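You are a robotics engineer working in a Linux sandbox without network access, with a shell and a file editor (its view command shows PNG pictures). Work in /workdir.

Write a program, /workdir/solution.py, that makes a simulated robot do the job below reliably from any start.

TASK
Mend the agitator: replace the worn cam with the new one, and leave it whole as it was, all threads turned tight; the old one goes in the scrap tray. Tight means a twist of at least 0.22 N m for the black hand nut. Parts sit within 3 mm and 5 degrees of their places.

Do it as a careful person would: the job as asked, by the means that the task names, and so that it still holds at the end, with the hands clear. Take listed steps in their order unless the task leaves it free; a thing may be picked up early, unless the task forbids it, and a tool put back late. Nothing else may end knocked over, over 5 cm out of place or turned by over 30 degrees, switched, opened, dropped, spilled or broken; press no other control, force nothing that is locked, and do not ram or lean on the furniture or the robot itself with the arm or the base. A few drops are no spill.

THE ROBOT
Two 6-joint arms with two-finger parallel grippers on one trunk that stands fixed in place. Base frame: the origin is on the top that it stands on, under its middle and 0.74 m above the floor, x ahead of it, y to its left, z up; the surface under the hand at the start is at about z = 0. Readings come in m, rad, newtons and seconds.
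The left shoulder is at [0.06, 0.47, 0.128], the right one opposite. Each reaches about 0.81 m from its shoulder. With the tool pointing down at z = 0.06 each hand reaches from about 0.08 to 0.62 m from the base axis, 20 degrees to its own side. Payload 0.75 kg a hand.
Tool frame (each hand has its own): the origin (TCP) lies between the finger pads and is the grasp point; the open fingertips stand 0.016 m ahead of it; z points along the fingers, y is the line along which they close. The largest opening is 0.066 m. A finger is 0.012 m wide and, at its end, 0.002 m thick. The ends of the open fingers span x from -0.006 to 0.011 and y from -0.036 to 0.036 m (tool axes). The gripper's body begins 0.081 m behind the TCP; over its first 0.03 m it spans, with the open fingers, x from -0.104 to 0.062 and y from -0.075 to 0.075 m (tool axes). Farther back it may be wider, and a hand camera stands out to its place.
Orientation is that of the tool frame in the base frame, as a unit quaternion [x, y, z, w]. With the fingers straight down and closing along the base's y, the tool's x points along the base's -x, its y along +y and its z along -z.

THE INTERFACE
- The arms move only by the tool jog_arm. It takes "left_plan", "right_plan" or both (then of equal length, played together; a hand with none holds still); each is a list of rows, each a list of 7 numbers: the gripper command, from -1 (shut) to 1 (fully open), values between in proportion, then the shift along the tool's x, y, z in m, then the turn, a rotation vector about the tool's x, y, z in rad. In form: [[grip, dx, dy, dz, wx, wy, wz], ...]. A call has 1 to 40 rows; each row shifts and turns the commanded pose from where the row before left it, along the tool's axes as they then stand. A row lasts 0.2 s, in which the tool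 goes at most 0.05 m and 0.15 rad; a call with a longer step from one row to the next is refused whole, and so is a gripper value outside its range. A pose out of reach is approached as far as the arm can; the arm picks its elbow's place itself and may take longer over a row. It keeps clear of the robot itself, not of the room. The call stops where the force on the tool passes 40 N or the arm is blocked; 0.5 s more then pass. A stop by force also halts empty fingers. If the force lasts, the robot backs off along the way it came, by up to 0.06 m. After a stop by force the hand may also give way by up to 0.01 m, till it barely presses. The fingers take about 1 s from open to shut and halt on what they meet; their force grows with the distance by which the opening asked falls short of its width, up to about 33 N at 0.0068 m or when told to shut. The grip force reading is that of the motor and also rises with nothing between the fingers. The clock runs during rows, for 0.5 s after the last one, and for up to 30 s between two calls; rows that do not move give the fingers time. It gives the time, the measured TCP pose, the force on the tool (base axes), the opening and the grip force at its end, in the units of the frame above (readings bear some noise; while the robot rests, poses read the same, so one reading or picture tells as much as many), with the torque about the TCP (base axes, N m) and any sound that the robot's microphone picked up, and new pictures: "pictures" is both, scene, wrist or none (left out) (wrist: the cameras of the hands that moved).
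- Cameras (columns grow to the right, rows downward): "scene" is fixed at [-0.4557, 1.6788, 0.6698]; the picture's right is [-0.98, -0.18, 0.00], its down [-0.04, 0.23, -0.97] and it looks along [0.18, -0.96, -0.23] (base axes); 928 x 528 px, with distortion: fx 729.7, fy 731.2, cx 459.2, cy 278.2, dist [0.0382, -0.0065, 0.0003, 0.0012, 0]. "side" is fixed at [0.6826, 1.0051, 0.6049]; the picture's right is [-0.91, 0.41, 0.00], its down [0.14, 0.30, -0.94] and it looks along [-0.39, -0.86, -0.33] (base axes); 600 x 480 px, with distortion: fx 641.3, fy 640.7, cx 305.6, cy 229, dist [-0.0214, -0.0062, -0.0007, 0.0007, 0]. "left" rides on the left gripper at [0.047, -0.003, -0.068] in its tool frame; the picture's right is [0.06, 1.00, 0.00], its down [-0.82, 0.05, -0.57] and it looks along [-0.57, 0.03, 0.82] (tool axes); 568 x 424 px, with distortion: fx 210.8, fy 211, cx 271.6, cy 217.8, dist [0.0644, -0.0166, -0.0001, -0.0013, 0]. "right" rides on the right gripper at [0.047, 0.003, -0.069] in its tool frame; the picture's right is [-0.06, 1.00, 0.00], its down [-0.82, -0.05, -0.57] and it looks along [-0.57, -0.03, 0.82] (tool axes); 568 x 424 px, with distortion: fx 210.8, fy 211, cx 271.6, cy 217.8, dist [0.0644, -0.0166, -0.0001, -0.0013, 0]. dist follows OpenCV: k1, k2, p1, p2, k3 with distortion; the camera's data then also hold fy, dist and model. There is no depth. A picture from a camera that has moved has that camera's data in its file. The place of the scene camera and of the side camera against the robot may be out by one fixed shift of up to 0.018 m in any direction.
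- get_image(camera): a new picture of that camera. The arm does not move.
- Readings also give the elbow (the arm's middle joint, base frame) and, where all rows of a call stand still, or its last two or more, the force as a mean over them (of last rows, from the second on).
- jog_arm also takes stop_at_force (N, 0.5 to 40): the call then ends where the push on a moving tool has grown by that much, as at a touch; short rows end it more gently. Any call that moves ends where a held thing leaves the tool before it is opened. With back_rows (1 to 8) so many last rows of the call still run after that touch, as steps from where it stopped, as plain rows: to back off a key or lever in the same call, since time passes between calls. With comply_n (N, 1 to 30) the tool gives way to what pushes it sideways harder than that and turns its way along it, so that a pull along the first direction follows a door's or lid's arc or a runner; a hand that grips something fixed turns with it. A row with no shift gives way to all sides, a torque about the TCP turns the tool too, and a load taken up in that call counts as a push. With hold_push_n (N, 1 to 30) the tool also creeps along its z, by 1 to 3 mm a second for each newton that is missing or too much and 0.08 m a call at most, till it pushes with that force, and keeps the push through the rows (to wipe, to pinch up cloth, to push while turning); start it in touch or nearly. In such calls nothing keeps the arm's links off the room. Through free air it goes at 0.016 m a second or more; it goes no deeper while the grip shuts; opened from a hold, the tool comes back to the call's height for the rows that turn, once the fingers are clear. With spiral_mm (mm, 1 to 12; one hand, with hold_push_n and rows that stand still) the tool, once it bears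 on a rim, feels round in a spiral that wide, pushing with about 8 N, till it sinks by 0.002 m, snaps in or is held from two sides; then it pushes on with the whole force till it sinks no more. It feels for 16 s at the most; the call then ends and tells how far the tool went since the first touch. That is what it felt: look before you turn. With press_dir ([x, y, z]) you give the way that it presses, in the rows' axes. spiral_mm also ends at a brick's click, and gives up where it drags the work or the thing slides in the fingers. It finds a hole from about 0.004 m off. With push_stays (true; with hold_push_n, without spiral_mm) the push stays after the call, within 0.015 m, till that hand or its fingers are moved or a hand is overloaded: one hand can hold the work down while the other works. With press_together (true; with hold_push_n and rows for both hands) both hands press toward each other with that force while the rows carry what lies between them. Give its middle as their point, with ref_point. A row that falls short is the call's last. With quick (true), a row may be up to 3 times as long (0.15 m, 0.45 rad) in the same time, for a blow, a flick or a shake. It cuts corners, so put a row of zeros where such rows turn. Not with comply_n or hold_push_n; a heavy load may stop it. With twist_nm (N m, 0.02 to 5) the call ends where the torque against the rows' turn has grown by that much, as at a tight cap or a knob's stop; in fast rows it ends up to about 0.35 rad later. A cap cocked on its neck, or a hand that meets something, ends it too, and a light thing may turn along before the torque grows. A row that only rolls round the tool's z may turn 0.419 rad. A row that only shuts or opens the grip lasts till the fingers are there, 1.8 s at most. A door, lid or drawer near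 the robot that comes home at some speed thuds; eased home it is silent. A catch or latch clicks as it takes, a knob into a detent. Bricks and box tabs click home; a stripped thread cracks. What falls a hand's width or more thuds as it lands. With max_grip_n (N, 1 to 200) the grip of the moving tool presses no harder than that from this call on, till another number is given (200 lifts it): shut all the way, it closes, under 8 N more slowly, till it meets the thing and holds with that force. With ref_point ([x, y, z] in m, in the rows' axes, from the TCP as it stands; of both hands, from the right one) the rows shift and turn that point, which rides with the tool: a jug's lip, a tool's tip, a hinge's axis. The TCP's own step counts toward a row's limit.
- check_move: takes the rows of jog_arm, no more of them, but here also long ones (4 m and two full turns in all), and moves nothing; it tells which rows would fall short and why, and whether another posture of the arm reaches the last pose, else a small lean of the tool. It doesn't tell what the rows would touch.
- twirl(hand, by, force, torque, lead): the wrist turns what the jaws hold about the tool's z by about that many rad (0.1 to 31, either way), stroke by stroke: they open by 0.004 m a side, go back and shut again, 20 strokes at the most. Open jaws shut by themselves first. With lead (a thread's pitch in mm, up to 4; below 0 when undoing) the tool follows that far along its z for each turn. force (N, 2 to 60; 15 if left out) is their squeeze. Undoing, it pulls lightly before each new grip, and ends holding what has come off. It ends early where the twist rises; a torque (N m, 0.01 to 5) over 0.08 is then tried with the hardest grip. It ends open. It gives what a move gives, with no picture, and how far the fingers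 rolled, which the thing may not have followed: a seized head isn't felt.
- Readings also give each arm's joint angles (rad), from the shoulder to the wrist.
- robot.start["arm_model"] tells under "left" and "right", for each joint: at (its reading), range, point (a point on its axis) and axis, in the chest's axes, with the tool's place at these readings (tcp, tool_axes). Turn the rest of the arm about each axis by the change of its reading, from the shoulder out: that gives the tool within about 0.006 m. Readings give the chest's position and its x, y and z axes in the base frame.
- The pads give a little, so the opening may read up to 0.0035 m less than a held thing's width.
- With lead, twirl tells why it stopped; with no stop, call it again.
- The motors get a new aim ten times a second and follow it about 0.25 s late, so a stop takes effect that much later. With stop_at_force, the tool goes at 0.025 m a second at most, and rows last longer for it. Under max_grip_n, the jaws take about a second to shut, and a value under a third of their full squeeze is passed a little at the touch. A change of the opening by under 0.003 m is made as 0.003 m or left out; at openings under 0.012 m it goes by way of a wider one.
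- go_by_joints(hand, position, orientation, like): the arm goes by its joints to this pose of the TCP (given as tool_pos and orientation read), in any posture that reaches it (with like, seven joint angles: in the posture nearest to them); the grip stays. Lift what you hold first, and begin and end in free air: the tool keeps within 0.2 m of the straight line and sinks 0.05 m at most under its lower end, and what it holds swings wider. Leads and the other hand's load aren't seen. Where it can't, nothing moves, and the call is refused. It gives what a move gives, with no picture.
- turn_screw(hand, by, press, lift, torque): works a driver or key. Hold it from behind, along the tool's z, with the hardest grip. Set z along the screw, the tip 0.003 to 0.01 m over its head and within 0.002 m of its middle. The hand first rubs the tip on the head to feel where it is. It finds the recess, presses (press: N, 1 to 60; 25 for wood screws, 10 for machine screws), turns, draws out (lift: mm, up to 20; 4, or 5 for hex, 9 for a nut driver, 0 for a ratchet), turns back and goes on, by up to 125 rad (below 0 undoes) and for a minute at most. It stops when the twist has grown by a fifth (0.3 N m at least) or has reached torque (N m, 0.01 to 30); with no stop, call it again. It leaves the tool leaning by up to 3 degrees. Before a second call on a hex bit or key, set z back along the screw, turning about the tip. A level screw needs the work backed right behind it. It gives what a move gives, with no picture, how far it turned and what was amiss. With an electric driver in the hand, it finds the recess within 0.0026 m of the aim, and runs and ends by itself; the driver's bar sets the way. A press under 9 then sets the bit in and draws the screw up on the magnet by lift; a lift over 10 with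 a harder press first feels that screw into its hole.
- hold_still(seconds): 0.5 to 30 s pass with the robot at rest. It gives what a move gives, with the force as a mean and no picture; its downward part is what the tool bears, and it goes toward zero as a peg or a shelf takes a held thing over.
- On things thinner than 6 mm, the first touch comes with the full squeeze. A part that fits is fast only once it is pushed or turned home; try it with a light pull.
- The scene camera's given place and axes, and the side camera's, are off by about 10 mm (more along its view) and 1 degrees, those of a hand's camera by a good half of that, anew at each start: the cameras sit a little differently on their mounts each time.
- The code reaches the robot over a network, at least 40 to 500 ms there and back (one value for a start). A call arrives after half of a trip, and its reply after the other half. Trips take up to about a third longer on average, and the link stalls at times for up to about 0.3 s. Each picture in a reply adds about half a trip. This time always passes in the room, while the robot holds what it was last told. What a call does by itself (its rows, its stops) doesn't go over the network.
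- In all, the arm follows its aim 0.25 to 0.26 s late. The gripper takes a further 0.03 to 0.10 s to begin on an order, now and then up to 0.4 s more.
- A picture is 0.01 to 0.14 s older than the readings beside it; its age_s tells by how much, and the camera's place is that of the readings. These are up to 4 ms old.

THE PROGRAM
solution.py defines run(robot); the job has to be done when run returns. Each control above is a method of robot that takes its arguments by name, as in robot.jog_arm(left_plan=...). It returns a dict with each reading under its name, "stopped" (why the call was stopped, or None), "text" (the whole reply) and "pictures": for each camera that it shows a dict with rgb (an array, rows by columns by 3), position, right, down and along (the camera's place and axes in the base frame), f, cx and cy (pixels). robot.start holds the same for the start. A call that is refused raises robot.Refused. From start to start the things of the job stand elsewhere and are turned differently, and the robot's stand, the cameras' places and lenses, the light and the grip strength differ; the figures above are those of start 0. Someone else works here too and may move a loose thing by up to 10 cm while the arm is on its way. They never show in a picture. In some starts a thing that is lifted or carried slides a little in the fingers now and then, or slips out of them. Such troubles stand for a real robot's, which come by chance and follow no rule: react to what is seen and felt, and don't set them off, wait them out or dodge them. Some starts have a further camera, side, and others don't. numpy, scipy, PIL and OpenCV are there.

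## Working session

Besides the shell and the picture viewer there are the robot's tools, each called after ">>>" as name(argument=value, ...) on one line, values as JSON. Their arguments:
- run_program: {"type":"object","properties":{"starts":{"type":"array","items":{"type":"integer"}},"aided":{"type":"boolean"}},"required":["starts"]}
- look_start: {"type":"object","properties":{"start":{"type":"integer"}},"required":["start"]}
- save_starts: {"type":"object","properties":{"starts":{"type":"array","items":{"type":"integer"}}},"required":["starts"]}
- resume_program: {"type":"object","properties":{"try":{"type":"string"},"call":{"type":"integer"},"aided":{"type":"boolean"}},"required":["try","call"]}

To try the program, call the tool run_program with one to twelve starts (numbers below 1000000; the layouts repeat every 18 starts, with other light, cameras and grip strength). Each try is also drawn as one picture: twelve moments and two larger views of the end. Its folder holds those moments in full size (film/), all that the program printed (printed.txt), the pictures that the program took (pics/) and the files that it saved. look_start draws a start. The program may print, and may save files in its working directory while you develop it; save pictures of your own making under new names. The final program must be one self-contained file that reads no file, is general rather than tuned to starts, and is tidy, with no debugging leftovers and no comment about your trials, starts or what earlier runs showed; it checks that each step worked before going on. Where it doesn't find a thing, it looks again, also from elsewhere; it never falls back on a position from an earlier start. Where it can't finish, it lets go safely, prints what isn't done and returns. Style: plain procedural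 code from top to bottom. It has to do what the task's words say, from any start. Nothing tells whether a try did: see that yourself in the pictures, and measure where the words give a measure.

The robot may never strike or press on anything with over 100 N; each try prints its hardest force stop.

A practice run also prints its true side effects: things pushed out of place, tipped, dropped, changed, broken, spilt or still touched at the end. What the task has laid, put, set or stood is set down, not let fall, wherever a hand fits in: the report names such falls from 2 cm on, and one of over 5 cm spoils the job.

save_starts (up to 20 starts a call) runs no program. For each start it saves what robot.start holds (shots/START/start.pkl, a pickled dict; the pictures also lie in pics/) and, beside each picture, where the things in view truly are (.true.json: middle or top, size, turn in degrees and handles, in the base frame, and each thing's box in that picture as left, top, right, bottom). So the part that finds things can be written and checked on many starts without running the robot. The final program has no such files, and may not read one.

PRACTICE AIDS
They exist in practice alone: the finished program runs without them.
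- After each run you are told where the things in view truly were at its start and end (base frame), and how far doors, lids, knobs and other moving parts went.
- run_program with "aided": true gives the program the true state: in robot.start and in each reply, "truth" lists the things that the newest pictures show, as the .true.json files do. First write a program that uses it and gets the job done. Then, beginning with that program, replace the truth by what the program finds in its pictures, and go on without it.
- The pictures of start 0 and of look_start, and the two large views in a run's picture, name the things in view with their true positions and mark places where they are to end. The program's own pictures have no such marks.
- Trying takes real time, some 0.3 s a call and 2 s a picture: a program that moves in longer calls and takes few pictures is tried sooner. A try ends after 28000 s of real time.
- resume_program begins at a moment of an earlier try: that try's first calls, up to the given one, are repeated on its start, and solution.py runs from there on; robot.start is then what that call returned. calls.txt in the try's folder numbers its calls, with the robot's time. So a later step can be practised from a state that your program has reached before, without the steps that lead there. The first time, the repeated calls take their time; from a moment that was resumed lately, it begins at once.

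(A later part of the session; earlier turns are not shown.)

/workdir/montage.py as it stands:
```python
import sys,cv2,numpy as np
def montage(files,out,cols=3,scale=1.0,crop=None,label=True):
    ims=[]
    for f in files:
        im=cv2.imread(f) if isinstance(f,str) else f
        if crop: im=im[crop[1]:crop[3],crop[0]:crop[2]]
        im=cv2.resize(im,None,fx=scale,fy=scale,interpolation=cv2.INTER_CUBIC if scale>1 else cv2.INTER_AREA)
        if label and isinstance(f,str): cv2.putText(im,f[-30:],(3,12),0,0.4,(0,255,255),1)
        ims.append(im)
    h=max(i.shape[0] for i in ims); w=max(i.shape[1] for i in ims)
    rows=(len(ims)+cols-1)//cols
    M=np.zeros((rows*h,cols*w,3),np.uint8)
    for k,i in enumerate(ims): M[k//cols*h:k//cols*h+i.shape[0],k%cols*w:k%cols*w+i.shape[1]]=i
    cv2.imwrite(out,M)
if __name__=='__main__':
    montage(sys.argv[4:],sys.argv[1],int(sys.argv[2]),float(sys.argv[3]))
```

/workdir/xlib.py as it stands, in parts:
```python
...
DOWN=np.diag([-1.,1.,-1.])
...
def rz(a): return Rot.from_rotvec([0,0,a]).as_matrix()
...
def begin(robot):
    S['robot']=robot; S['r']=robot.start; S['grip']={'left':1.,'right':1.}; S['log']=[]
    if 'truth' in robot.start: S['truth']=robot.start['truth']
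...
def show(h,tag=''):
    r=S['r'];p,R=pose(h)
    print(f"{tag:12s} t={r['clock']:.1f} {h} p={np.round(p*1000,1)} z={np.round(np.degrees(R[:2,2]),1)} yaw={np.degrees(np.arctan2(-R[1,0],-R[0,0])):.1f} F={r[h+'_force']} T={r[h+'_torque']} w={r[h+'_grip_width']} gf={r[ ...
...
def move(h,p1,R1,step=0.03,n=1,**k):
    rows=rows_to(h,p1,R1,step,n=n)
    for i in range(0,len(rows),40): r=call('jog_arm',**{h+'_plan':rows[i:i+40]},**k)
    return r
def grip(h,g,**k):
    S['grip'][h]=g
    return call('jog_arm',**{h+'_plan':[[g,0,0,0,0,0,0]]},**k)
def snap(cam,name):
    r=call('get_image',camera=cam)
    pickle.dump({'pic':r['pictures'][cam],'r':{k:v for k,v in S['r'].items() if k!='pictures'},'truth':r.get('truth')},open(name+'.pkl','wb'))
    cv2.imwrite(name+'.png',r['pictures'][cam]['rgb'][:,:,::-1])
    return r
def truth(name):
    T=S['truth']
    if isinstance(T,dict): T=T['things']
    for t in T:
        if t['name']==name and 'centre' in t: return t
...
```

```bash
cd /workdir; D=$(ls -d runs/* | tail -1); cat $D/printed.txt; python3 -c "
from montage import *
montage([f'$D/a{i}.png' for i in range(0,10) if i!=7],'v/a.png',3,1.1)"
```

```text
side         t=6.9 left p=[193.   82.6 158. ] z=[ 11.2 -42.1] yaw=-74.3 F=[-2.1, 2.5, -0.8] T=[0.08, 0.06, 0.0] w=0.066 gf=0.2 st=None
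above        t=11.7 right p=[216.7 -26.7 254.3] z=[0. 0.] yaw=70.3 F=[-1.2, -2.5, -1.7] T=[-0.05, -0.02, 0.01] w=0.066 gf=0.0 st=None
at cap       t=15.6 right p=[212.2 -24.2 223.9] z=[0.5 2.2] yaw=70.9 F=[0.1, 3.1, 2.0] T=[-0.11, -0.06, -0.02] w=0.0659 gf=0.1 st=stopped in row 1 (right hand): the force on the tool passed its limit at 40 N (the readings are from after the stop); the commanded pose is now the measured one
grip         t=20.2 right p=[208.  -23.2 224.2] z=[0.5 2.1] yaw=71.5 F=[-1.3, 3.1, 3.1] T=[-0.19, -0.07, -0.08] w=0.0024 gf=16.2 st=None
   >> ["right joints allow a turn about the tool's z of: [2.967, -2.967]", 'stops so far: 1, the hardest at 40 N']
   truth agitator base ([0.224, -0.03, 0.096], -53.0, 0)
   truth agitator auger ([0.224, -0.03, 0.09], -53.0, 0)
   truth worn cam ([0.224, -0.03, 0.136], -53.0, 0)
   truth thrust ring ([0.224, -0.03, 0.153], -53.0, 0)
   truth black hand nut ([0.224, -0.03, 0.169], -53.0, 0)
   truth blue softener cap ([0.224, -0.03, 0.201], -53.0, 0)
   truth new cam ([0.295, 0.285, 0.016], -90.0, 0)
lift         t=21.4 right p=[209.5 -26.  224.9] z=[0.6 1.4] yaw=71.3 F=[-2.3, -7.9, -8.2] T=[0.09, -0.1, -0.01] w=0.0023 gf=16.9 st=None
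   >> ["right joints allow a turn about the tool's z of: [2.967, -2.967]", 'stops so far: 1, the hardest at 40 N']
   truth agitator base ([0.225, -0.032, 0.097], -51.0, 0)
   truth blue softener cap ([0.226, -0.032, 0.201], -51.0, 0)
lift         t=22.6 right p=[210.7 -26.3 227.8] z=[0.6 1. ] yaw=71.2 F=[-4.0, -6.7, -9.5] T=[0.07, -0.07, 0.05] w=0.0022 gf=15.8 st=None
   >> ["right joints allow a turn about the tool's z of: [2.967, -2.967]", 'stops so far: 1, the hardest at 40 N']
   truth agitator base ([0.224, -0.032, 0.099], -51.0, 2)
   truth blue softener cap ([0.227, -0.032, 0.203], -51.0, 2)
lift         t=23.8 right p=[210.7 -26.3 231.6] z=[0.5 0.9] yaw=71.2 F=[-3.4, -7.7, -11.3] T=[0.03, 0.04, 0.01] w=0.0023 gf=16.1 st=None
   >> ["right joints allow a turn about the tool's z of: [2.967, -2.967]", 'stops so far: 1, the hardest at 40 N']
   truth agitator base ([0.219, -0.031, 0.102], -52.0, 4)
   truth blue softener cap ([0.226, -0.032, 0.206], -52.0, 4)
lift         t=24.9 right p=[210.4 -26.2 237. ] z=[0.4 0.8] yaw=71.2 F=[-3.3, -8.8, -12.2] T=[0.11, 0.05, 0.02] w=0.0023 gf=16.3 st=None
   >> ["right joints allow a turn about the tool's z of: [2.967, -2.967]", 'stops so far: 1, the hardest at 40 N']
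   truth agitator base ([0.218, -0.03, 0.107], -52.0, 4)
   truth blue softener cap ([0.226, -0.032, 0.211], -52.0, 4)
lift         t=26.1 right p=[210.3 -26.3 241.9] z=[0.4 0.8] yaw=71.2 F=[-3.9, -8.4, -12.2] T=[0.08, 0.08, -0.01] w=0.0023 gf=16.9 st=None
   >> ["right joints allow a turn about the tool's z of: [2.967, -2.967]", 'stops so far: 1, the hardest at 40 N']
   truth agitator base ([0.218, -0.03, 0.112], -52.0, 5)
   truth blue softener cap ([0.226, -0.033, 0.216], -52.0, 5)
lift         t=27.3 right p=[210.4 -26.4 247.2] z=[0.4 0.8] yaw=71.2 F=[-3.0, -9.7, -12.4] T=[0.06, 0.01, -0.01] w=0.0023 gf=16.2 st=None
   >> ["right joints allow a turn about the tool's z of: [2.967, -2.967]", 'stops so far: 1, the hardest at 40 N']
   truth agitator base ([0.218, -0.03, 0.117], -51.0, 5)
   truth blue softener cap ([0.226, -0.032, 0.221], -51.0, 5)
lift         t=28.5 right p=[210.2 -27.  251.6] z=[0.4 0.8] yaw=71.2 F=[-3.2, -9.0, -12.2] T=[0.08, -0.01, -0.01] w=0.0023 gf=16.0 st=None
   >> ["right joints allow a turn about the tool's z of: [2.967, -2.967]", 'stops so far: 1, the hardest at 40 N']
   truth agitator base ([0.217, -0.031, 0.121], -51.0, 5)
   truth blue softener cap ([0.226, -0.033, 0.226], -51.0, 5)
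lift         t=29.7 right p=[210.  -27.4 255.9] z=[0.4 0.8] yaw=71.2 F=[-2.8, -9.3, -12.3] T=[0.07, 0.01, 0.0] w=0.0023 gf=16.7 st=None
   >> ["right joints allow a turn about the tool's z of: [2.967, -2.967]", 'stops so far: 1, the hardest at 40 N']
   truth agitator base ([0.217, -0.031, 0.125], -51.0, 5)
   truth blue softener cap ([0.225, -0.033, 0.23], -51.0, 5)
over table   t=36.5 right p=[ 165.2 -168.1  206.5] z=[ 4.  13.2] yaw=69.1 F=[-0.3, -0.8, -0.9] T=[0.22, -0.05, 0.01] w=0.0027 gf=15.5 st=stopped in row 3 (right hand): the force on the tool passed its limit at 48 N (the readings are from after the stop); the commanded pose is now the measured one
down         t=37.7 right p=[ 165.3 -167.8  206.4] z=[ 4.1 13.3] yaw=69.2 F=[-0.6, -0.6, 1.9] T=[-0.01, -0.01, -0.03] w=0.0027 gf=14.8 st=stopped in row 1 (right hand): the force on the tool changed by as much as was asked; the commanded pose now lies on the row's line, as far along as the tool got
   >> ["right joints allow a turn about the tool's z of: [2.967, -2.967]", 'stops so far: 5, the hardest at 59 N', "stopped in row 1 (right hand): the force on the tool changed by as much as was asked; the commanded pose now lies on the row's line, as far along as the tool got"]
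   truth blue softener cap ([0.181, -0.172, 0.201], -54.0, 0)
   truth blue softener cap ([0.204, -0.182, 0.201], -53.0, 0)
above        t=44.5 right p=[217.2 -28.1 219.8] z=[0. 0.] yaw=70.0 F=[2.7, 8.1, 1.5] T=[-0.04, -0.04, -0.04] w=0.0655 gf=0.1 st=None
at nut       t=48.1 right p=[217.1 -29.3 180.3] z=[-0.1 -0.2] yaw=70.0 F=[-1.0, -2.7, -2.4] T=[0.06, -0.09, -0.09] w=0.0655 gf=0.1 st=None
twirl        t=52.7 right p=[218.1 -27.8 181.8] z=[-0.2  0.4] yaw=70.0 F=[0.2, 1.5, 0.3] T=[-0.05, 0.02, 0.01] w=0.0 gf=2.4 st=the jaws are shut, and hold nothing
   >> ['stops so far: 5, the hardest at 59 N', 'fingers rolled: 0.0', 'strokes: 0', 'stopped: the jaws are shut, and hold nothing']
   truth agitator base ([0.202, -0.183, 0.096], -51.0, 0)
   truth agitator auger ([0.202, -0.183, 0.09], -51.0, 0)
   truth worn cam ([0.202, -0.183, 0.136], -51.0, 0)
   truth thrust ring ([0.202, -0.183, 0.153], -51.0, 0)
   truth black hand nut ([0.202, -0.183, 0.169], -51.0, 0)
   truth blue softener cap ([0.202, -0.183, 0.201], -53.0, 0)
   truth new cam ([0.295, 0.285, 0.016], -90.0, 0)
```

View /workdir/v/a.png

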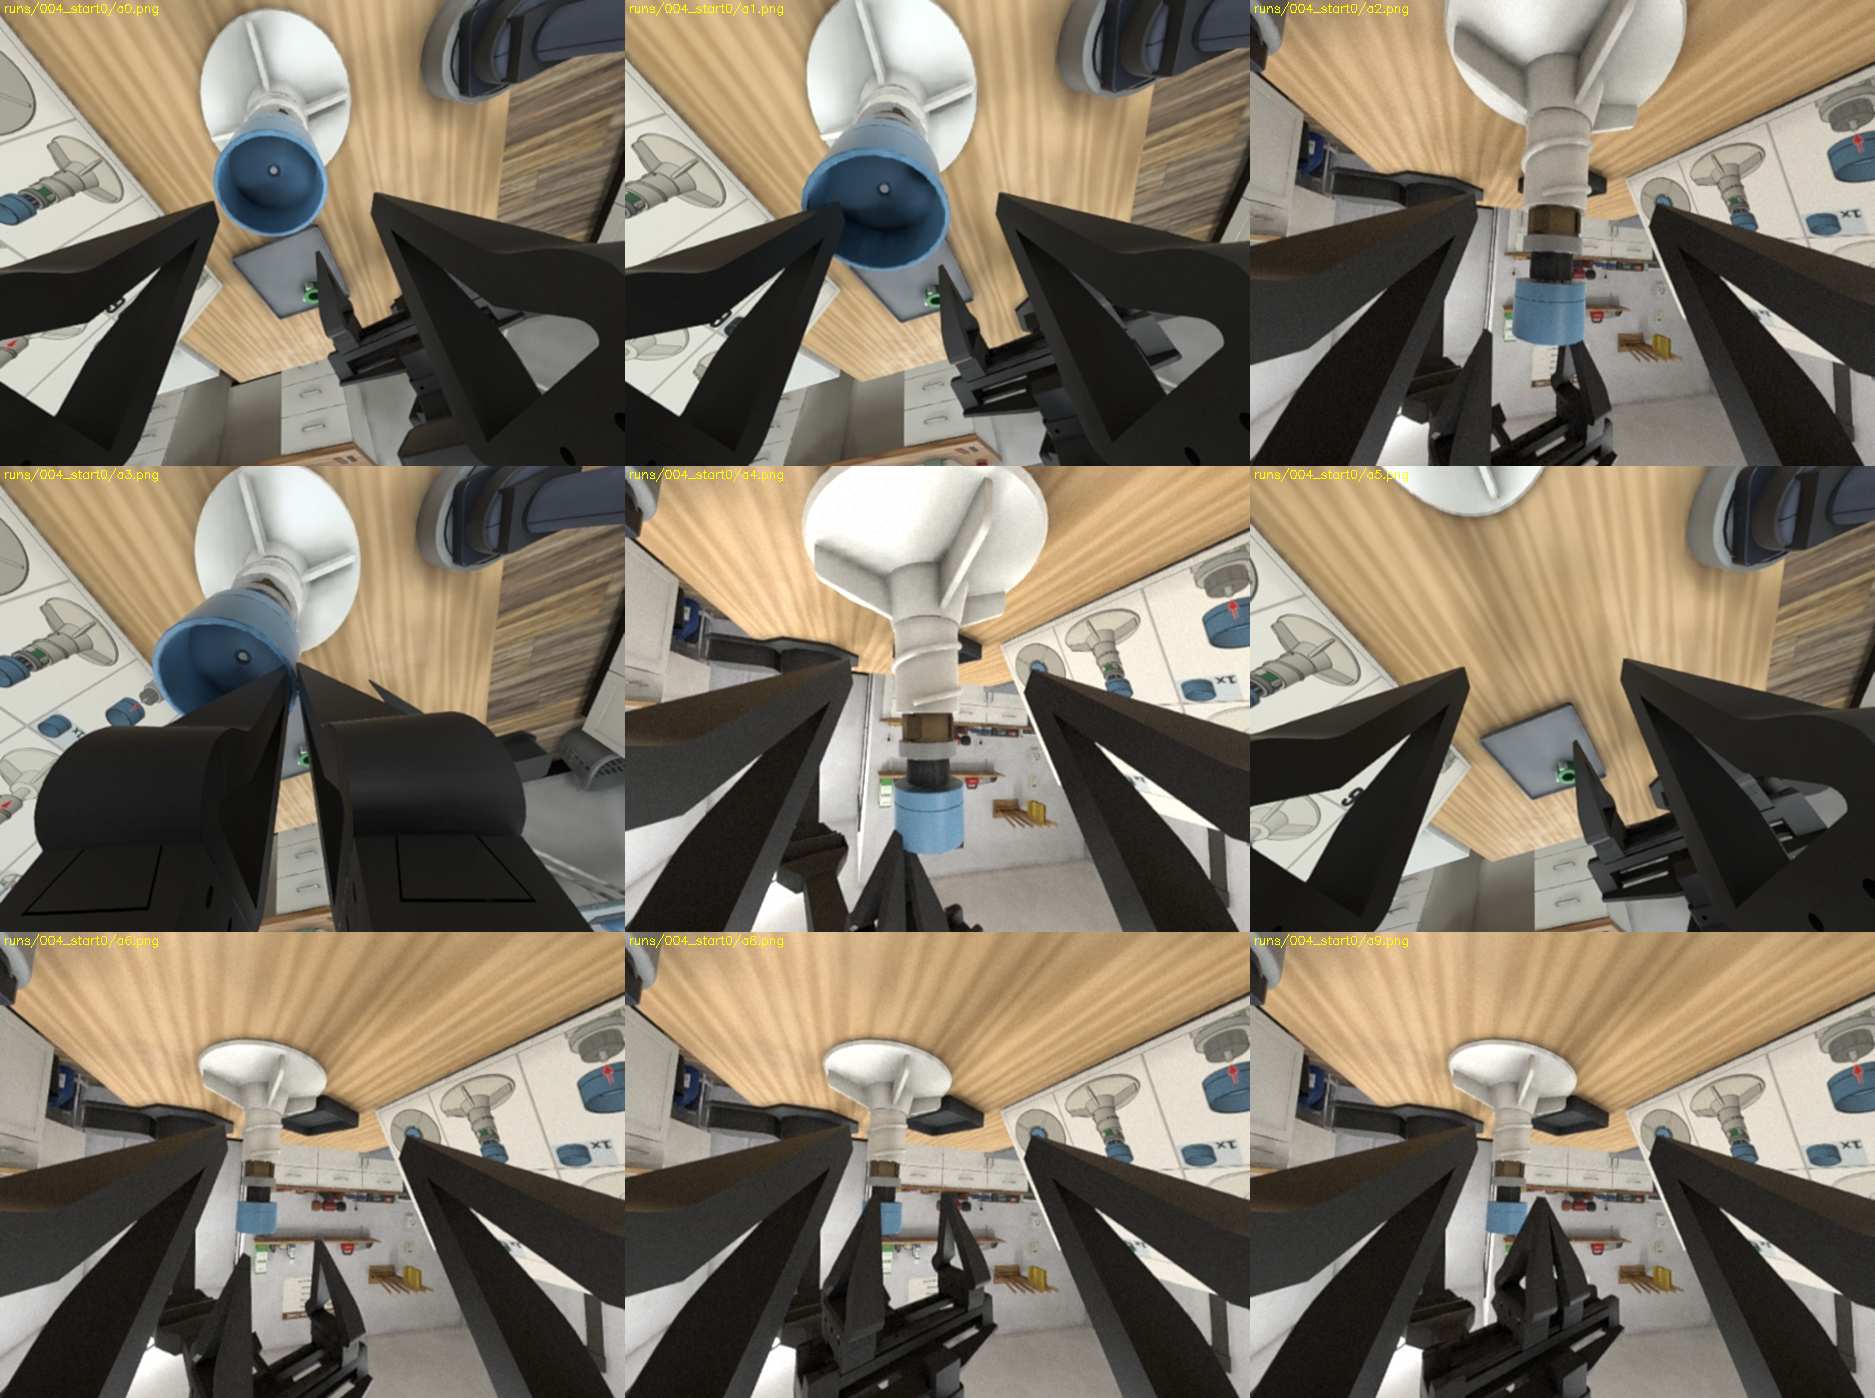

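```bash
cd /workdir
cat > vis.py <<'E'
import numpy as np, cv2, pickle
from scipy.spatial.transform import Rotation as Rot
from scipy.ndimage import map_coordinates
def rv(v): return Rot.from_rotvec(v).as_matrix()
def logr(R): return Rot.from_matrix(R).as_rotvec()
def unit(v): v=np.asarray(v,float); return v/np.linalg.norm(v,axis=-1,keepdims=True)
def cam_axes(pic):
    u,_,vt=np.linalg.svd(np.array([pic['right'],pic['down'],pic['along']]).T); return u@vt
def project(pic,P):
    X=(np.asarray(P)-pic['position'])@cam_axes(pic)
    z=np.maximum(X[...,2],1e-4); x=X[...,0]/z;y=X[...,1]/z
    k1,k2,p1,p2,k3=pic['dist'];r2=np.minimum(x*x+y*y,3.6);k=1+r2*(k1+r2*(k2+r2*k3))
    return np.stack([pic['f']*(x*k+2*p1*x*y+p2*(r2+2*x*x))+pic['cx'],pic['fy']*(y*k+p1*(r2+2*y*y)+2*p2*x*y)+pic['cy']],-1)
def rays(pic,uv):
    uv=np.asarray(uv,float);xd=(uv[...,0]-pic['cx'])/pic['f'];yd=(uv[...,1]-pic['cy'])/pic['fy'];x,y=xd,yd
    k1,k2,p1,p2,k3=pic['dist']
    for _ in range(8):
        r2=np.minimum(x*x+y*y,3.6);k=1+r2*(k1+r2*(k2+r2*k3))
        x,y=(xd-2*p1*x*y-p2*(r2+2*x*x))/k,(yd-p1*(r2+2*y*y)-2*p2*x*y)/k
    return unit(np.stack([x,y,np.ones_like(x)],-1)@cam_axes(pic).T)
def on_plane(pic,uv,z):
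    d=rays(pic,uv); return pic['position']+d*((z-pic['position'][2])/d[...,2:3])
def load(f): return pickle.load(open(f,'rb'))
E
python3 -c "
from montage import *
im=cv2.imread('runs/002_start0/a3.png')[::-1,::-1][60:424,170:420]
a=cv2.resize(im,None,fx=3.5,fy=3.5,interpolation=cv2.INTER_CUBIC)
b=cv2.resize(cv2.imread('runs/002_start0/a1.png')[30:240,180:340],None,fx=6,fy=6,interpolation=cv2.INTER_CUBIC)
montage([a,b],'v/a.png',2,1)"
```

```text
(no output)
```

View /workdir/v/a.png

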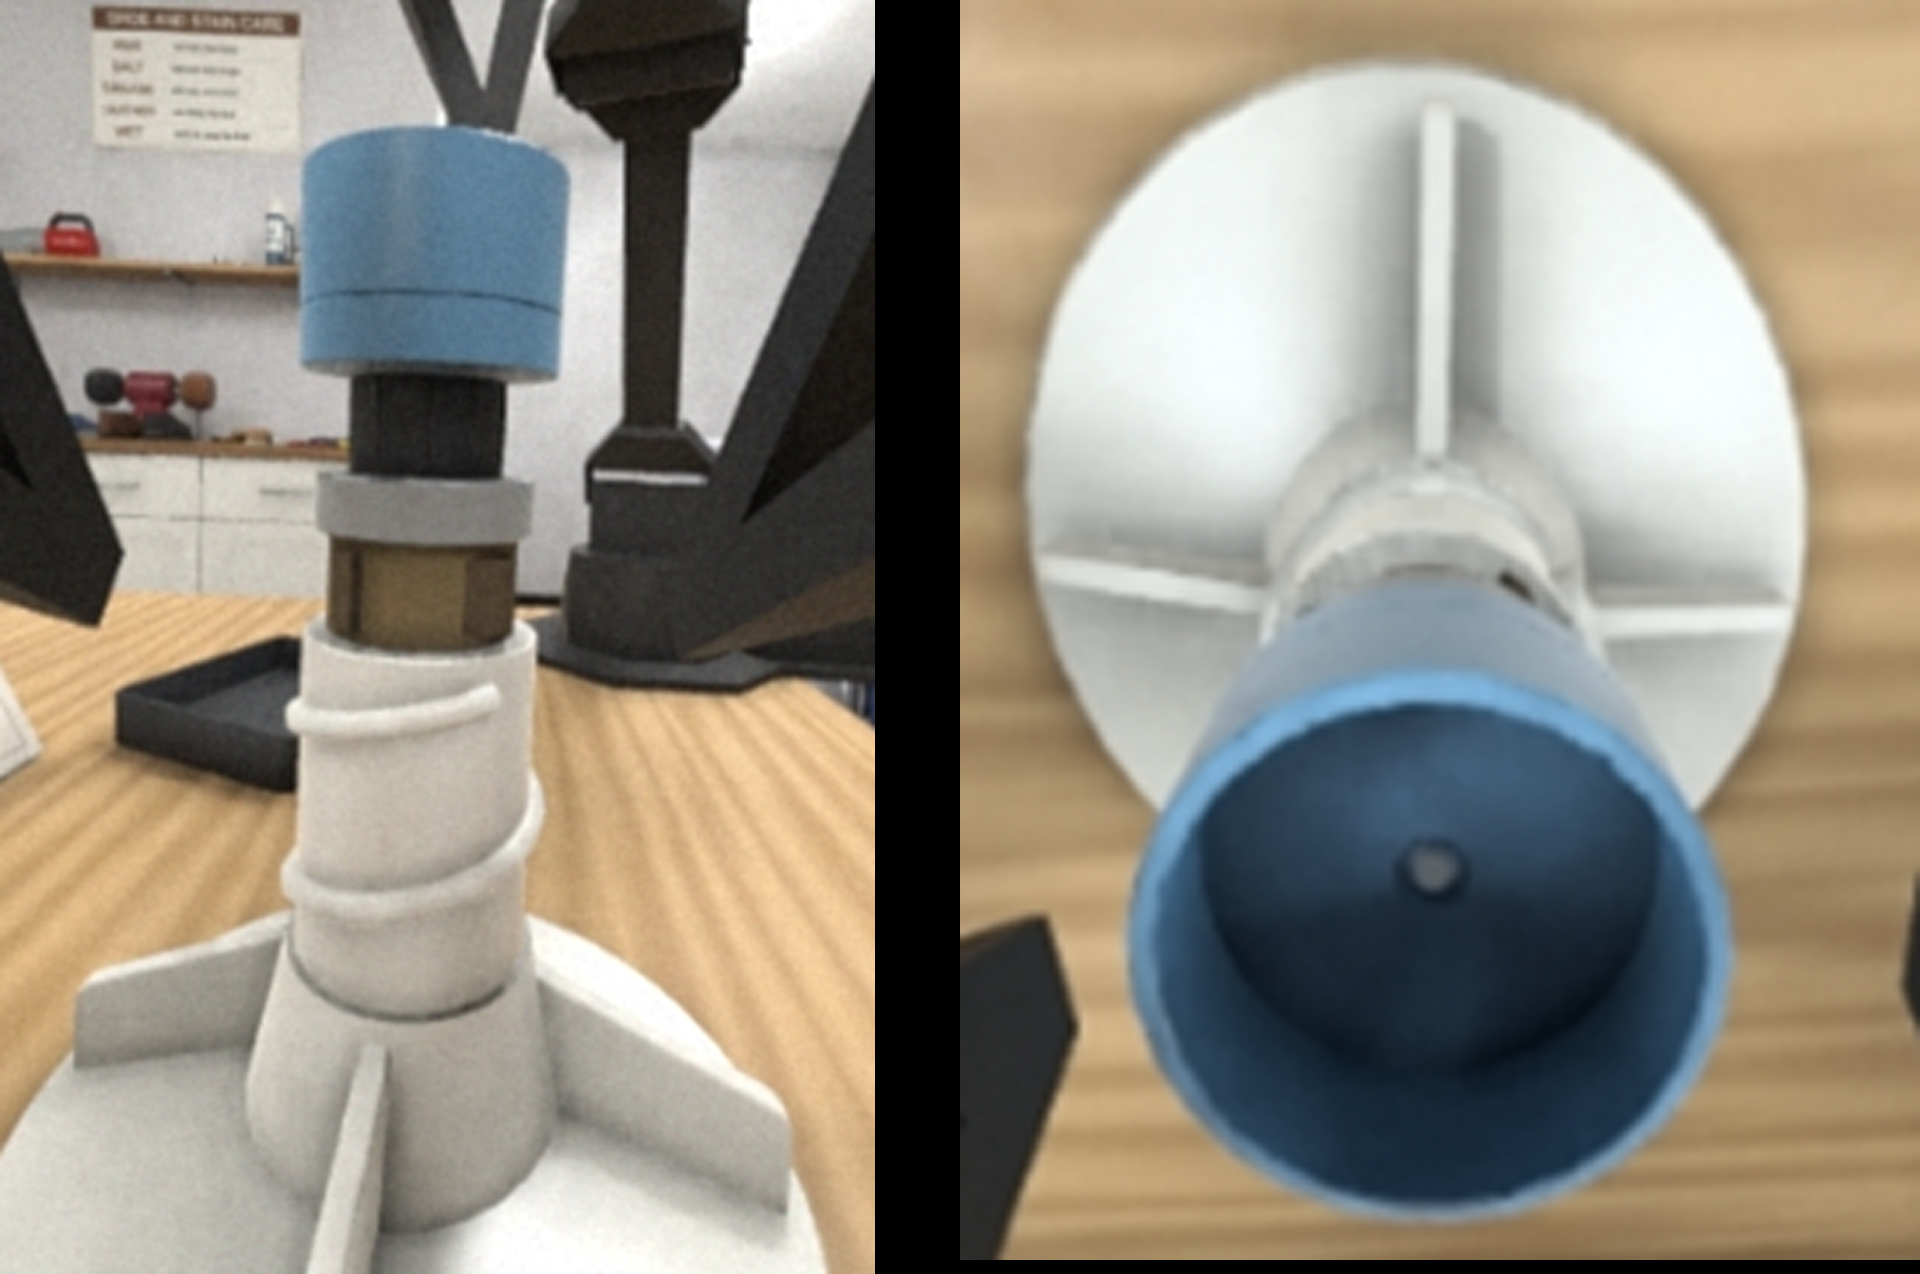

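```bash
cd /workdir; cat >> xlib.py <<'E'
def tool_R(az,tilt=0.,roll=0.):
    return rz(az)@rv([0,-tilt,0])@DOWN@rz(roll)
def azim(h,P): return np.arctan2(P[1]-(0.47 if h=='left' else -0.47),P[0]-0.06)
E
cat > e4.py <<'E'
def run(robot):
    begin(robot)
    A=np.array(truth('agitator base')['centre']); A[2]=0
    home={'left':[0.25,0.3,0.30],'right':[0.25,-0.3,0.30]}
    rad=np.radians
    for h in home: move(h,home[h],tool_R(azim(h,home[h])))
    for h in home:
        sg=1 if h=='right' else -1
        az=azim(h,A);u=np.array([np.cos(az),np.sin(az),0]);v=np.array([-u[1],u[0],0])
        k=0
        def shot():
            nonlocal k
            show(h,f'{h}{k}');snap(h,f'{h}{k}');k+=1
        for g in (1,0,-1):
            grip(h,g);shot()
        grip(h,1)
        poses=[(A-0.10*u+[0,0,.27],tool_R(az)),(A-0.04*u+[0,0,.26],tool_R(az)),(A+[0,0,.255],tool_R(az)),(A+[0,0,.255],tool_R(az-sg*rad(60))),(A+[0,0,.255],tool_R(az-sg*rad(130))),(A+[0,0,.255],tool_R(az+sg*rad(50))),(A+[0,0,.255],tool_R(az)),
          (A-0.04*u+[0,0,.27],tool_R(az,rad(-12))),(A-0.08*u+[0,0,.25],tool_R(az,rad(15))),
          (A-0.16*u+[0,0,.26],tool_R(az)),(A-0.16*u+[0,0,.16],tool_R(az)),(A-0.17*u+[0,0,.08],tool_R(az)),(A-0.17*u+[0,0,.12],tool_R(az,rad(25)))]
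        for p,R in poses:
            move(h,p,R);move(h,p,R);shot()
        move(h,home[h],tool_R(azim(h,home[h])))
E
cat xlib.py e4.py > solution.py
```

```text
(no output)
```

>>> run_program(starts=[0,9,16], aided=true)

```text
start 0: the program ran to its end; ended at 86 s after 96 calls; force stops 0; side effects: none; picture: runs/005_start0/film.png
truly, at the start (base frame, m): agitator base middle [0.218, -0.028, 0.096], turned -53.0 degrees; agitator auger middle [0.218, -0.028, 0.09], turned -53.0 degrees; new cam middle [0.295, 0.285, 0.016], turned -90.0 degrees; thrust ring middle [0.218, -0.028, 0.153], turned -53.0 degrees; black hand nut middle [0.218, -0.028, 0.169], turned -53.0 degrees; blue softener cap middle [0.218, -0.028, 0.201], turned -53.0 degrees; worn cam middle [0.218, -0.028, 0.136], turned -53.0 degrees; scrap tray top [0.308, -0.278, 0.005], turned -115.0 degrees; scrap tray middle [0.308, -0.278, 0.015], turned -115.0 degrees; agitator leaflet middle [0.53, -0.021, 0.133], turned -95.0 degrees; spares tray middle [0.315, 0.24, 0.007], turned -90.0 degrees
truly, at the end (base frame, m): agitator base middle [0.218, -0.028, 0.096], turned -53.0 degrees; agitator auger middle [0.218, -0.028, 0.09], turned -53.0 degrees; new cam middle [0.295, 0.285, 0.016], turned -90.0 degrees; thrust ring middle [0.218, -0.028, 0.153], turned -53.0 degrees; black hand nut middle [0.218, -0.028, 0.169], turned -53.0 degrees; blue softener cap middle [0.218, -0.028, 0.201], turned -53.0 degrees; worn cam middle [0.218, -0.028, 0.136], turned -53.0 degrees; scrap tray top [0.308, -0.278, 0.005], turned -115.0 degrees; scrap tray middle [0.308, -0.278, 0.015], turned -115.0 degrees; spares tray middle [0.315, 0.24, 0.007], turned -90.0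 degrees
08, -0.03, 0.06] w=0.066 gf=0.1 st=None
left14       t=38.0 left p=[167.7 135.   80. ] z=[-0.   0.2] yaw=-72.4 F=[-0.7, -0.7, 2.0] T=[0.05, 0.03, 0.04] w=0.066 gf=0.1 st=None
left15       t=40.3 left p=[167.  135.3 117.5] z=[  7.5 -22.9] yaw=-72.3 F=[1.0, -0.7, -1.9] T=[-0.08, -0.06, -0.08] w=0.066 gf=0.0 st=None
right0       t=43.6 right p=[ 248.7 -299.3  301.3] z=[-0.   0.1] yaw=41.8 F=[1.3, 3.6, 2.0] T=[0.03, 0.02, -0.07] w=0.066 gf=0.2 st=None
right1       t=44.9 right p=[ 248.6 -299.6  301.5] z=[0.1 0.1] yaw=41.8 F=[2.0, 2.4, 3.5] T=[-0.01, 0.09, -0.03] w=0.033 gf=0.1 st=None
right2       t=46.2 right p=[ 248.5 -299.8  301.4] z=[-0.   0.1] yaw=41.8 F=[0.3, 2.1, 0.6] T=[-0.02, -0.06, -0.1] w=0.0 gf=25.7 st=None
right3       t=50.7 right p=[ 184.1 -122.   269.7] z=[-0.2  0. ] yaw=70.5 F=[-1.3, -5.2, -2.3] T=[-0.07, -0.01, -0.09] w=0.066 gf=0.0 st=None
right4       t=52.9 right p=[203.1 -63.6 261.4] z=[0.2 0.3] yaw=70.6 F=[-1.5, -5.6, -2.1] T=[-0.05, 0.05, 0.03] w=0.066 gf=0.1 st=None
right5       t=54.9 right p=[218.8 -27.2 254.1] z=[-0.2 -0.3] yaw=70.2 F=[-2.4, -1.3, -0.5] T=[-0.06, -0.02, -0.04] w=0.066 gf=0.0 st=None
right6       t=58.1 right p=[220.5 -28.4 254.7] z=[0.1 0. ] yaw=10.2 F=[3.1, 9.6, 4.3] T=[-0.05, 0.07, 0.07] w=0.066 gf=0.0 st=None
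right7       t=61.5 right p=[217.9 -29.5 254.5] z=[-0.2 -0.3] yaw=-60.3 F=[0.9, -1.4, -1.0] T=[-0.12, 0.0, 0.06] w=0.066 gf=0.0 st=None
right8       t=64.3 right p=[216.7 -26.7 255.4] z=[-0.   0.3] yaw=-104.5 F=[2.4, 8.2, 2.6] T=[-0.07, -0.02, 0.02] w=0.066 gf=0.0 st=None
right9       t=70.3 right p=[218.3 -28.3 255.3] z=[0.3 0. ] yaw=70.6 F=[2.3, 8.5, 4.6] T=[-0.05, 0.03, -0.03] w=0.066 gf=0.1 st=None
right10      t=72.4 right p=[204.5 -66.2 271.7] z=[ -4.  -11.3] yaw=70.3 F=[-3.3, -8.9, -5.4] T=[0.06, -0.03, 0.04] w=0.066 gf=0.1 st=None
right11      t=74.8 right p=[ 193.3 -103.3  250.3] z=[ 5.2 14. ] yaw=70.1 F=[1.2, 4.4, 1.9] T=[0.01, 0.0, -0.01] w=0.066 gf=0.1 st=None
right12      t=76.9 right p=[ 162.3 -180.5  259.6] z=[-0.1 -0.1] yaw=70.7 F=[2.6, 3.7, 1.9] T=[-0.04, 0.09, 0.09] w=0.066 gf=0.0 st=None
right13      t=79.2 right p=[ 162.9 -179.   157.3] z=[0. 0.] yaw=70.2 F=[-0.4, 0.2, 1.0] T=[-0.01, 0.02, 0.04] w=0.066 gf=0.1 st=None
right14      t=81.3 right p=[ 160.9 -187.2   76.8] z=[ 0.  -0.4] yaw=70.2 F=[1.0, 2.6, 0.0] T=[0.09, -0.02, -0.04] w=0.066 gf=0.1 st=None
right15      t=83.6 right p=[ 160.8 -188.5  120.6] z=[ 7.9 23. ] yaw=70.7 F=[2.0, 3.8, 1.6] T=[-0.06, 0.02, 0.04] w=0.066 gf=0.1 st=None

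start 9: the program ran to its end; ended at 89 s after 96 calls; force stops 0; side effects: none; picture: runs/005_start9/film.png
truly, at the start (base frame, m): agitator base middle [0.2, -0.002, 0.096], turned -108.0 degrees; agitator auger middle [0.2, -0.002, 0.09], turned -108.0 degrees; new cam middle [0.295, 0.285, 0.016], turned -90.0 degrees; thrust ring middle [0.2, -0.002, 0.153], turned -108.0 degrees; black hand nut middle [0.2, -0.002, 0.169], turned -108.0 degrees; blue softener cap middle [0.2, -0.002, 0.201], turned -108.0 degrees; worn cam middle [0.2, -0.002, 0.136], turned -108.0 degrees; scrap tray top [0.278, -0.26, 0.005], turned -75.0 degrees; spares tray middle [0.315, 0.24, 0.007], turned -90.0 degrees; scrap tray middle [0.278, -0.26, 0.015], turned -75.0 degrees; agitator leaflet middle [0.537, -0.052, 0.133], turned -88.0 degrees
truly, at the end (base frame, m): agitator base middle [0.2, -0.002, 0.096], turned -108.0 degrees; agitator auger middle [0.2, -0.002, 0.09], turned -108.0 degrees; new cam middle [0.295, 0.285, 0.016], turned -90.0 degrees; thrust ring middle [0.2, -0.002, 0.153], turned -108.0 degrees; black hand nut middle [0.2, -0.002, 0.169], turned -108.0 degrees; blue softener cap middle [0.2, -0.002, 0.201], turned -108.0 degrees; worn cam middle [0.2, -0.002, 0.136], turned -108.0 degrees; scrap tray top [0.278, -0.26, 0.005], turned -75.0 degrees; scrap tray middle [0.278, -0.26, 0.015], turned -75.0 degrees; spares tray middle [0.315, 0.24, 0.007], turned -90.0 degrees; agitator leaflet middle [0.537, -0.052, 0.133], turned -88.0 degrees
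0.02] w=0.0655 gf=0.1 st=None
left14       t=41.1 left p=[152.  162.8  78.2] z=[-0.2  0.5] yaw=-73.3 F=[-1.1, 0.0, 0.5] T=[0.04, -0.02, 0.01] w=0.0655 gf=0.1 st=None
left15       t=43.4 left p=[152.9 161.6 119.8] z=[  7.1 -23.2] yaw=-73.8 F=[2.4, -3.9, -0.4] T=[0.09, 0.03, -0.02] w=0.0655 gf=0.0 st=None
right0       t=46.8 right p=[ 250.1 -299.8  299.1] z=[-0.3  0.2] yaw=41.9 F=[1.6, 2.7, 1.6] T=[-0.07, 0.03, -0.08] w=0.0659 gf=0.1 st=None
right1       t=48.0 right p=[ 250.1 -299.9  299.2] z=[-0.3  0.2] yaw=41.9 F=[2.0, 3.1, 2.1] T=[0.02, 0.06, -0.07] w=0.033 gf=0.0 st=None
right2       t=49.3 right p=[ 250.4 -299.8  299. ] z=[-0.2  0.3] yaw=41.9 F=[2.4, 1.8, 2.9] T=[-0.05, 0.06, 0.03] w=0.0 gf=25.5 st=None
right3       t=54.8 right p=[171.2 -97.  270.8] z=[ 0.  -0.3] yaw=73.4 F=[-2.2, -4.4, -3.6] T=[0.01, -0.04, -0.05] w=0.0655 gf=0.2 st=None
right4       t=56.9 right p=[187.4 -38.9 260.4] z=[-0.  -0.2] yaw=73.7 F=[-2.2, -7.2, -3.4] T=[0.05, -0.03, -0.05] w=0.0655 gf=0.0 st=None
right5       t=58.7 right p=[200.7  -2.  255.7] z=[ 0.2 -0. ] yaw=73.5 F=[-3.6, -8.2, -5.3] T=[0.05, 0.0, 0.06] w=0.0655 gf=0.1 st=None
right6       t=61.8 right p=[200.2  -0.8 255. ] z=[0.2 0.3] yaw=12.9 F=[1.0, 4.4, 3.1] T=[-0.02, 0.03, -0.06] w=0.0655 gf=0.0 st=None
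right7       t=65.2 right p=[200.7  -0.7 254.1] z=[0.1 0.1] yaw=-56.8 F=[-0.5, 1.8, 1.2] T=[-0.01, 0.04, 0.06] w=0.0655 gf=0.1 st=None
right8       t=68.0 right p=[203.5  -1.3 249.2] z=[-0.1 -0.2] yaw=-102.3 F=[0.8, 2.2, 0.8] T=[0.04, -0.04, 0.0] w=0.0655 gf=0.0 st=None
right9       t=73.9 right p=[201.5  -1.  255.4] z=[0.3 0.2] yaw=73.5 F=[2.3, 7.9, 3.4] T=[-0.07, 0.03, 0.0] w=0.0655 gf=0.1 st=None
right10      t=75.8 right p=[188.7 -41.7 271.7] z=[ -3.4 -11.4] yaw=73.7 F=[0.8, -0.7, 1.8] T=[-0.02, 0.05, 0.06] w=0.0655 gf=0.1 st=None
right11      t=78.1 right p=[175.3 -78.4 248.4] z=[ 4.1 14.3] yaw=73.5 F=[1.3, 5.9, 2.6] T=[-0.05, 0.02, -0.01] w=0.0655 gf=0.1 st=None
right12      t=80.2 right p=[ 153.1 -158.6  261.6] z=[ 0.1 -0.3] yaw=73.2 F=[-0.7, -0.4, -1.6] T=[0.05, -0.03, -0.04] w=0.0655 gf=0.0 st=None
right13      t=82.5 right p=[ 153.9 -155.1  158.4] z=[0.  0.2] yaw=73.6 F=[-0.2, 0.9, 0.9] T=[-0.06, -0.01, -0.01] w=0.0655 gf=0.1 st=None
right14      t=84.5 right p=[ 150.6 -166.6   77.3] z=[-0.2 -0.3] yaw=73.4 F=[-1.3, -2.5, 0.4] T=[0.0, -0.03, 0.0] w=0.0655 gf=0.1 st=None
right15      t=87.0 right p=[ 151.2 -164.3  120.4] z=[ 6.9 23.1] yaw=73.2 F=[1.4, 4.5, 0.3] T=[-0.03, 0.03, -0.06] w=0.0655 gf=0.1 st=None

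start 16: the program ran to its end; ended at 95 s after 96 calls; force stops 0; side effects: none; picture: runs/005_start16/film.png
truly, at the start (base frame, m): agitator base middle [0.207, 0.004, 0.096], turned -108.0 degrees; agitator auger middle [0.207, 0.004, 0.09], turned -108.0 degrees; new cam middle [0.195, 0.285, 0.016], turned -90.0 degrees; thrust ring middle [0.207, 0.004, 0.153], turned -108.0 degrees; black hand nut middle [0.207, 0.004, 0.169], turned -108.0 degrees; blue softener cap middle [0.207, 0.004, 0.201], turned -108.0 degrees; worn cam middle [0.207, 0.004, 0.136], turned -108.0 degrees; scrap tray top [0.191, -0.283, 0.005], turned -77.0 degrees; agitator leaflet middle [0.442, -0.02, 0.133], turned -90.0 degrees; spares tray middle [0.215, 0.24, 0.007], turned -90.0 degrees; scrap tray middle [0.191, -0.283, 0.015], turned -77.0 degrees
truly, at the end (base frame, m): agitator base middle [0.207, 0.004, 0.096], turned -108.0 degrees; agitator auger middle [0.207, 0.004, 0.09], turned -108.0 degrees; new cam middle [0.195, 0.285, 0.016], turned -90.0 degrees; thrust ring middle [0.207, 0.004, 0.153], turned -108.0 degrees; black hand nut middle [0.207, 0.004, 0.169], turned -108.0 degrees; blue softener cap middle [0.207, 0.004, 0.201], turned -108.0 degrees; worn cam middle [0.207, 0.004, 0.136], turned -108.0 degrees; scrap tray top [0.191, -0.283, 0.005], turned -77.0 degrees; scrap tray middle [0.191, -0.283, 0.015], turned -77.0 degrees; spares tray middle [0.215, 0.24, 0.007], turned -90.0 degrees; agitator leaflet middle [0.442, -0.02, 0.133], turned -90.0 degrees
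0.05, 0.08] w=0.0661 gf=0.1 st=None
left14       t=44.0 left p=[155.8 166.7  78.8] z=[0.1 0.1] yaw=-72.6 F=[-0.1, 0.5, 1.9] T=[-0.03, 0.01, 0.01] w=0.0661 gf=0.0 st=None
left15       t=46.8 left p=[156.6 166.6 119.7] z=[  7.4 -23.2] yaw=-72.2 F=[2.6, -4.0, 0.8] T=[0.02, 0.02, -0.01] w=0.0661 gf=0.0 st=None
right0       t=50.2 right p=[ 250.9 -298.1  297.7] z=[0.1 0.8] yaw=41.9 F=[3.0, 3.0, 3.0] T=[-0.07, 0.02, -0.06] w=0.0661 gf=0.0 st=None
right1       t=51.6 right p=[ 250.9 -298.1  297.7] z=[0.1 0.8] yaw=41.9 F=[1.2, 2.6, 2.2] T=[0.01, 0.07, -0.02] w=0.033 gf=0.0 st=None
right2       t=53.0 right p=[ 250.9 -298.   297.7] z=[0.1 0.8] yaw=41.9 F=[2.5, 2.5, 2.4] T=[-0.04, 0.06, -0.01] w=0.0 gf=25.3 st=None
right3       t=58.0 right p=[178.2 -91.5 270. ] z=[ 0.3 -0.2] yaw=72.6 F=[-1.2, -4.6, -4.0] T=[-0.05, 0.04, -0.01] w=0.0661 gf=0.1 st=None
right4       t=60.2 right p=[194.  -32.7 260.3] z=[0.1 0.1] yaw=73.3 F=[-1.9, -7.2, -4.0] T=[0.0, -0.02, -0.02] w=0.0661 gf=0.1 st=None
right5       t=62.4 right p=[207.5   7.  253.1] z=[-0.1  0.2] yaw=72.8 F=[0.2, 3.0, 2.6] T=[0.03, 0.02, -0.01] w=0.0661 gf=0.1 st=None
right6       t=65.8 right p=[207.4   2.9 251.7] z=[-0.2 -0.6] yaw=12.9 F=[0.9, 2.2, -0.6] T=[-0.04, -0.04, 0.05] w=0.0661 gf=0.0 st=None
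right7       t=69.2 right p=[207.4   4.1 253.5] z=[-0.1  0.1] yaw=-57.4 F=[2.1, 8.2, 4.4] T=[-0.06, -0.04, 0.03] w=0.0661 gf=0.0 st=None
right8       t=72.3 right p=[207.5   2.4 254.1] z=[-0.  -0.3] yaw=-102.3 F=[-1.8, -4.6, -4.2] T=[0.05, 0.02, 0.0] w=0.0661 gf=0.1 st=None
right9       t=78.3 right p=[208.5   2.3 256.7] z=[ 0.2 -0. ] yaw=72.8 F=[-2.3, -7.8, -4.6] T=[0.09, 0.05, -0.02] w=0.0661 gf=0.1 st=None
right10      t=80.6 right p=[198.8 -28.6 263.2] z=[-2.9 -9.9] yaw=72.9 F=[1.7, 8.0, 2.6] T=[-0.05, -0.02, -0.01] w=0.0661 gf=0.0 st=None
right11      t=83.0 right p=[183.1 -72.9 249.5] z=[ 4.3 14.3] yaw=72.7 F=[2.9, 5.5, 2.1] T=[-0.06, 0.05, 0.04] w=0.0661 gf=0.1 st=None
right12      t=85.2 right p=[ 158.1 -151.4  261.3] z=[ 0.1 -0.2] yaw=72.8 F=[1.1, 0.8, 0.3] T=[0.0, -0.02, -0.04] w=0.0661 gf=0.2 st=None
right13      t=87.7 right p=[ 157.2 -147.6  159. ] z=[-0.1  0.2] yaw=73.2 F=[-1.2, -0.4, 0.7] T=[0.0, 0.0, -0.03] w=0.0661 gf=0.1 st=None
right14      t=90.0 right p=[ 156.4 -159.    77.7] z=[-0.1 -0.2] yaw=72.9 F=[-0.1, 1.3, 0.9] T=[-0.08, 0.02, 0.08] w=0.0661 gf=0.0 st=None
right15      t=92.6 right p=[ 157.1 -159.4  119.9] z=[ 7.4 23.1] yaw=72.2 F=[2.0, 3.0, -0.5] T=[-0.04, 0.02, 0.0] w=0.0661 gf=0.0 st=None
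```

```bash
cd /workdir; ls runs; D=$(ls -d runs/* | tail -1); python3 -c "
from montage import *
montage([f'$D/left{i}.png' for i in range(0,16)],'v/a.png',4,0.8)"
```

```text
002_start0
003_start0
004_start0
005_start0
005_start16
005_start9
```

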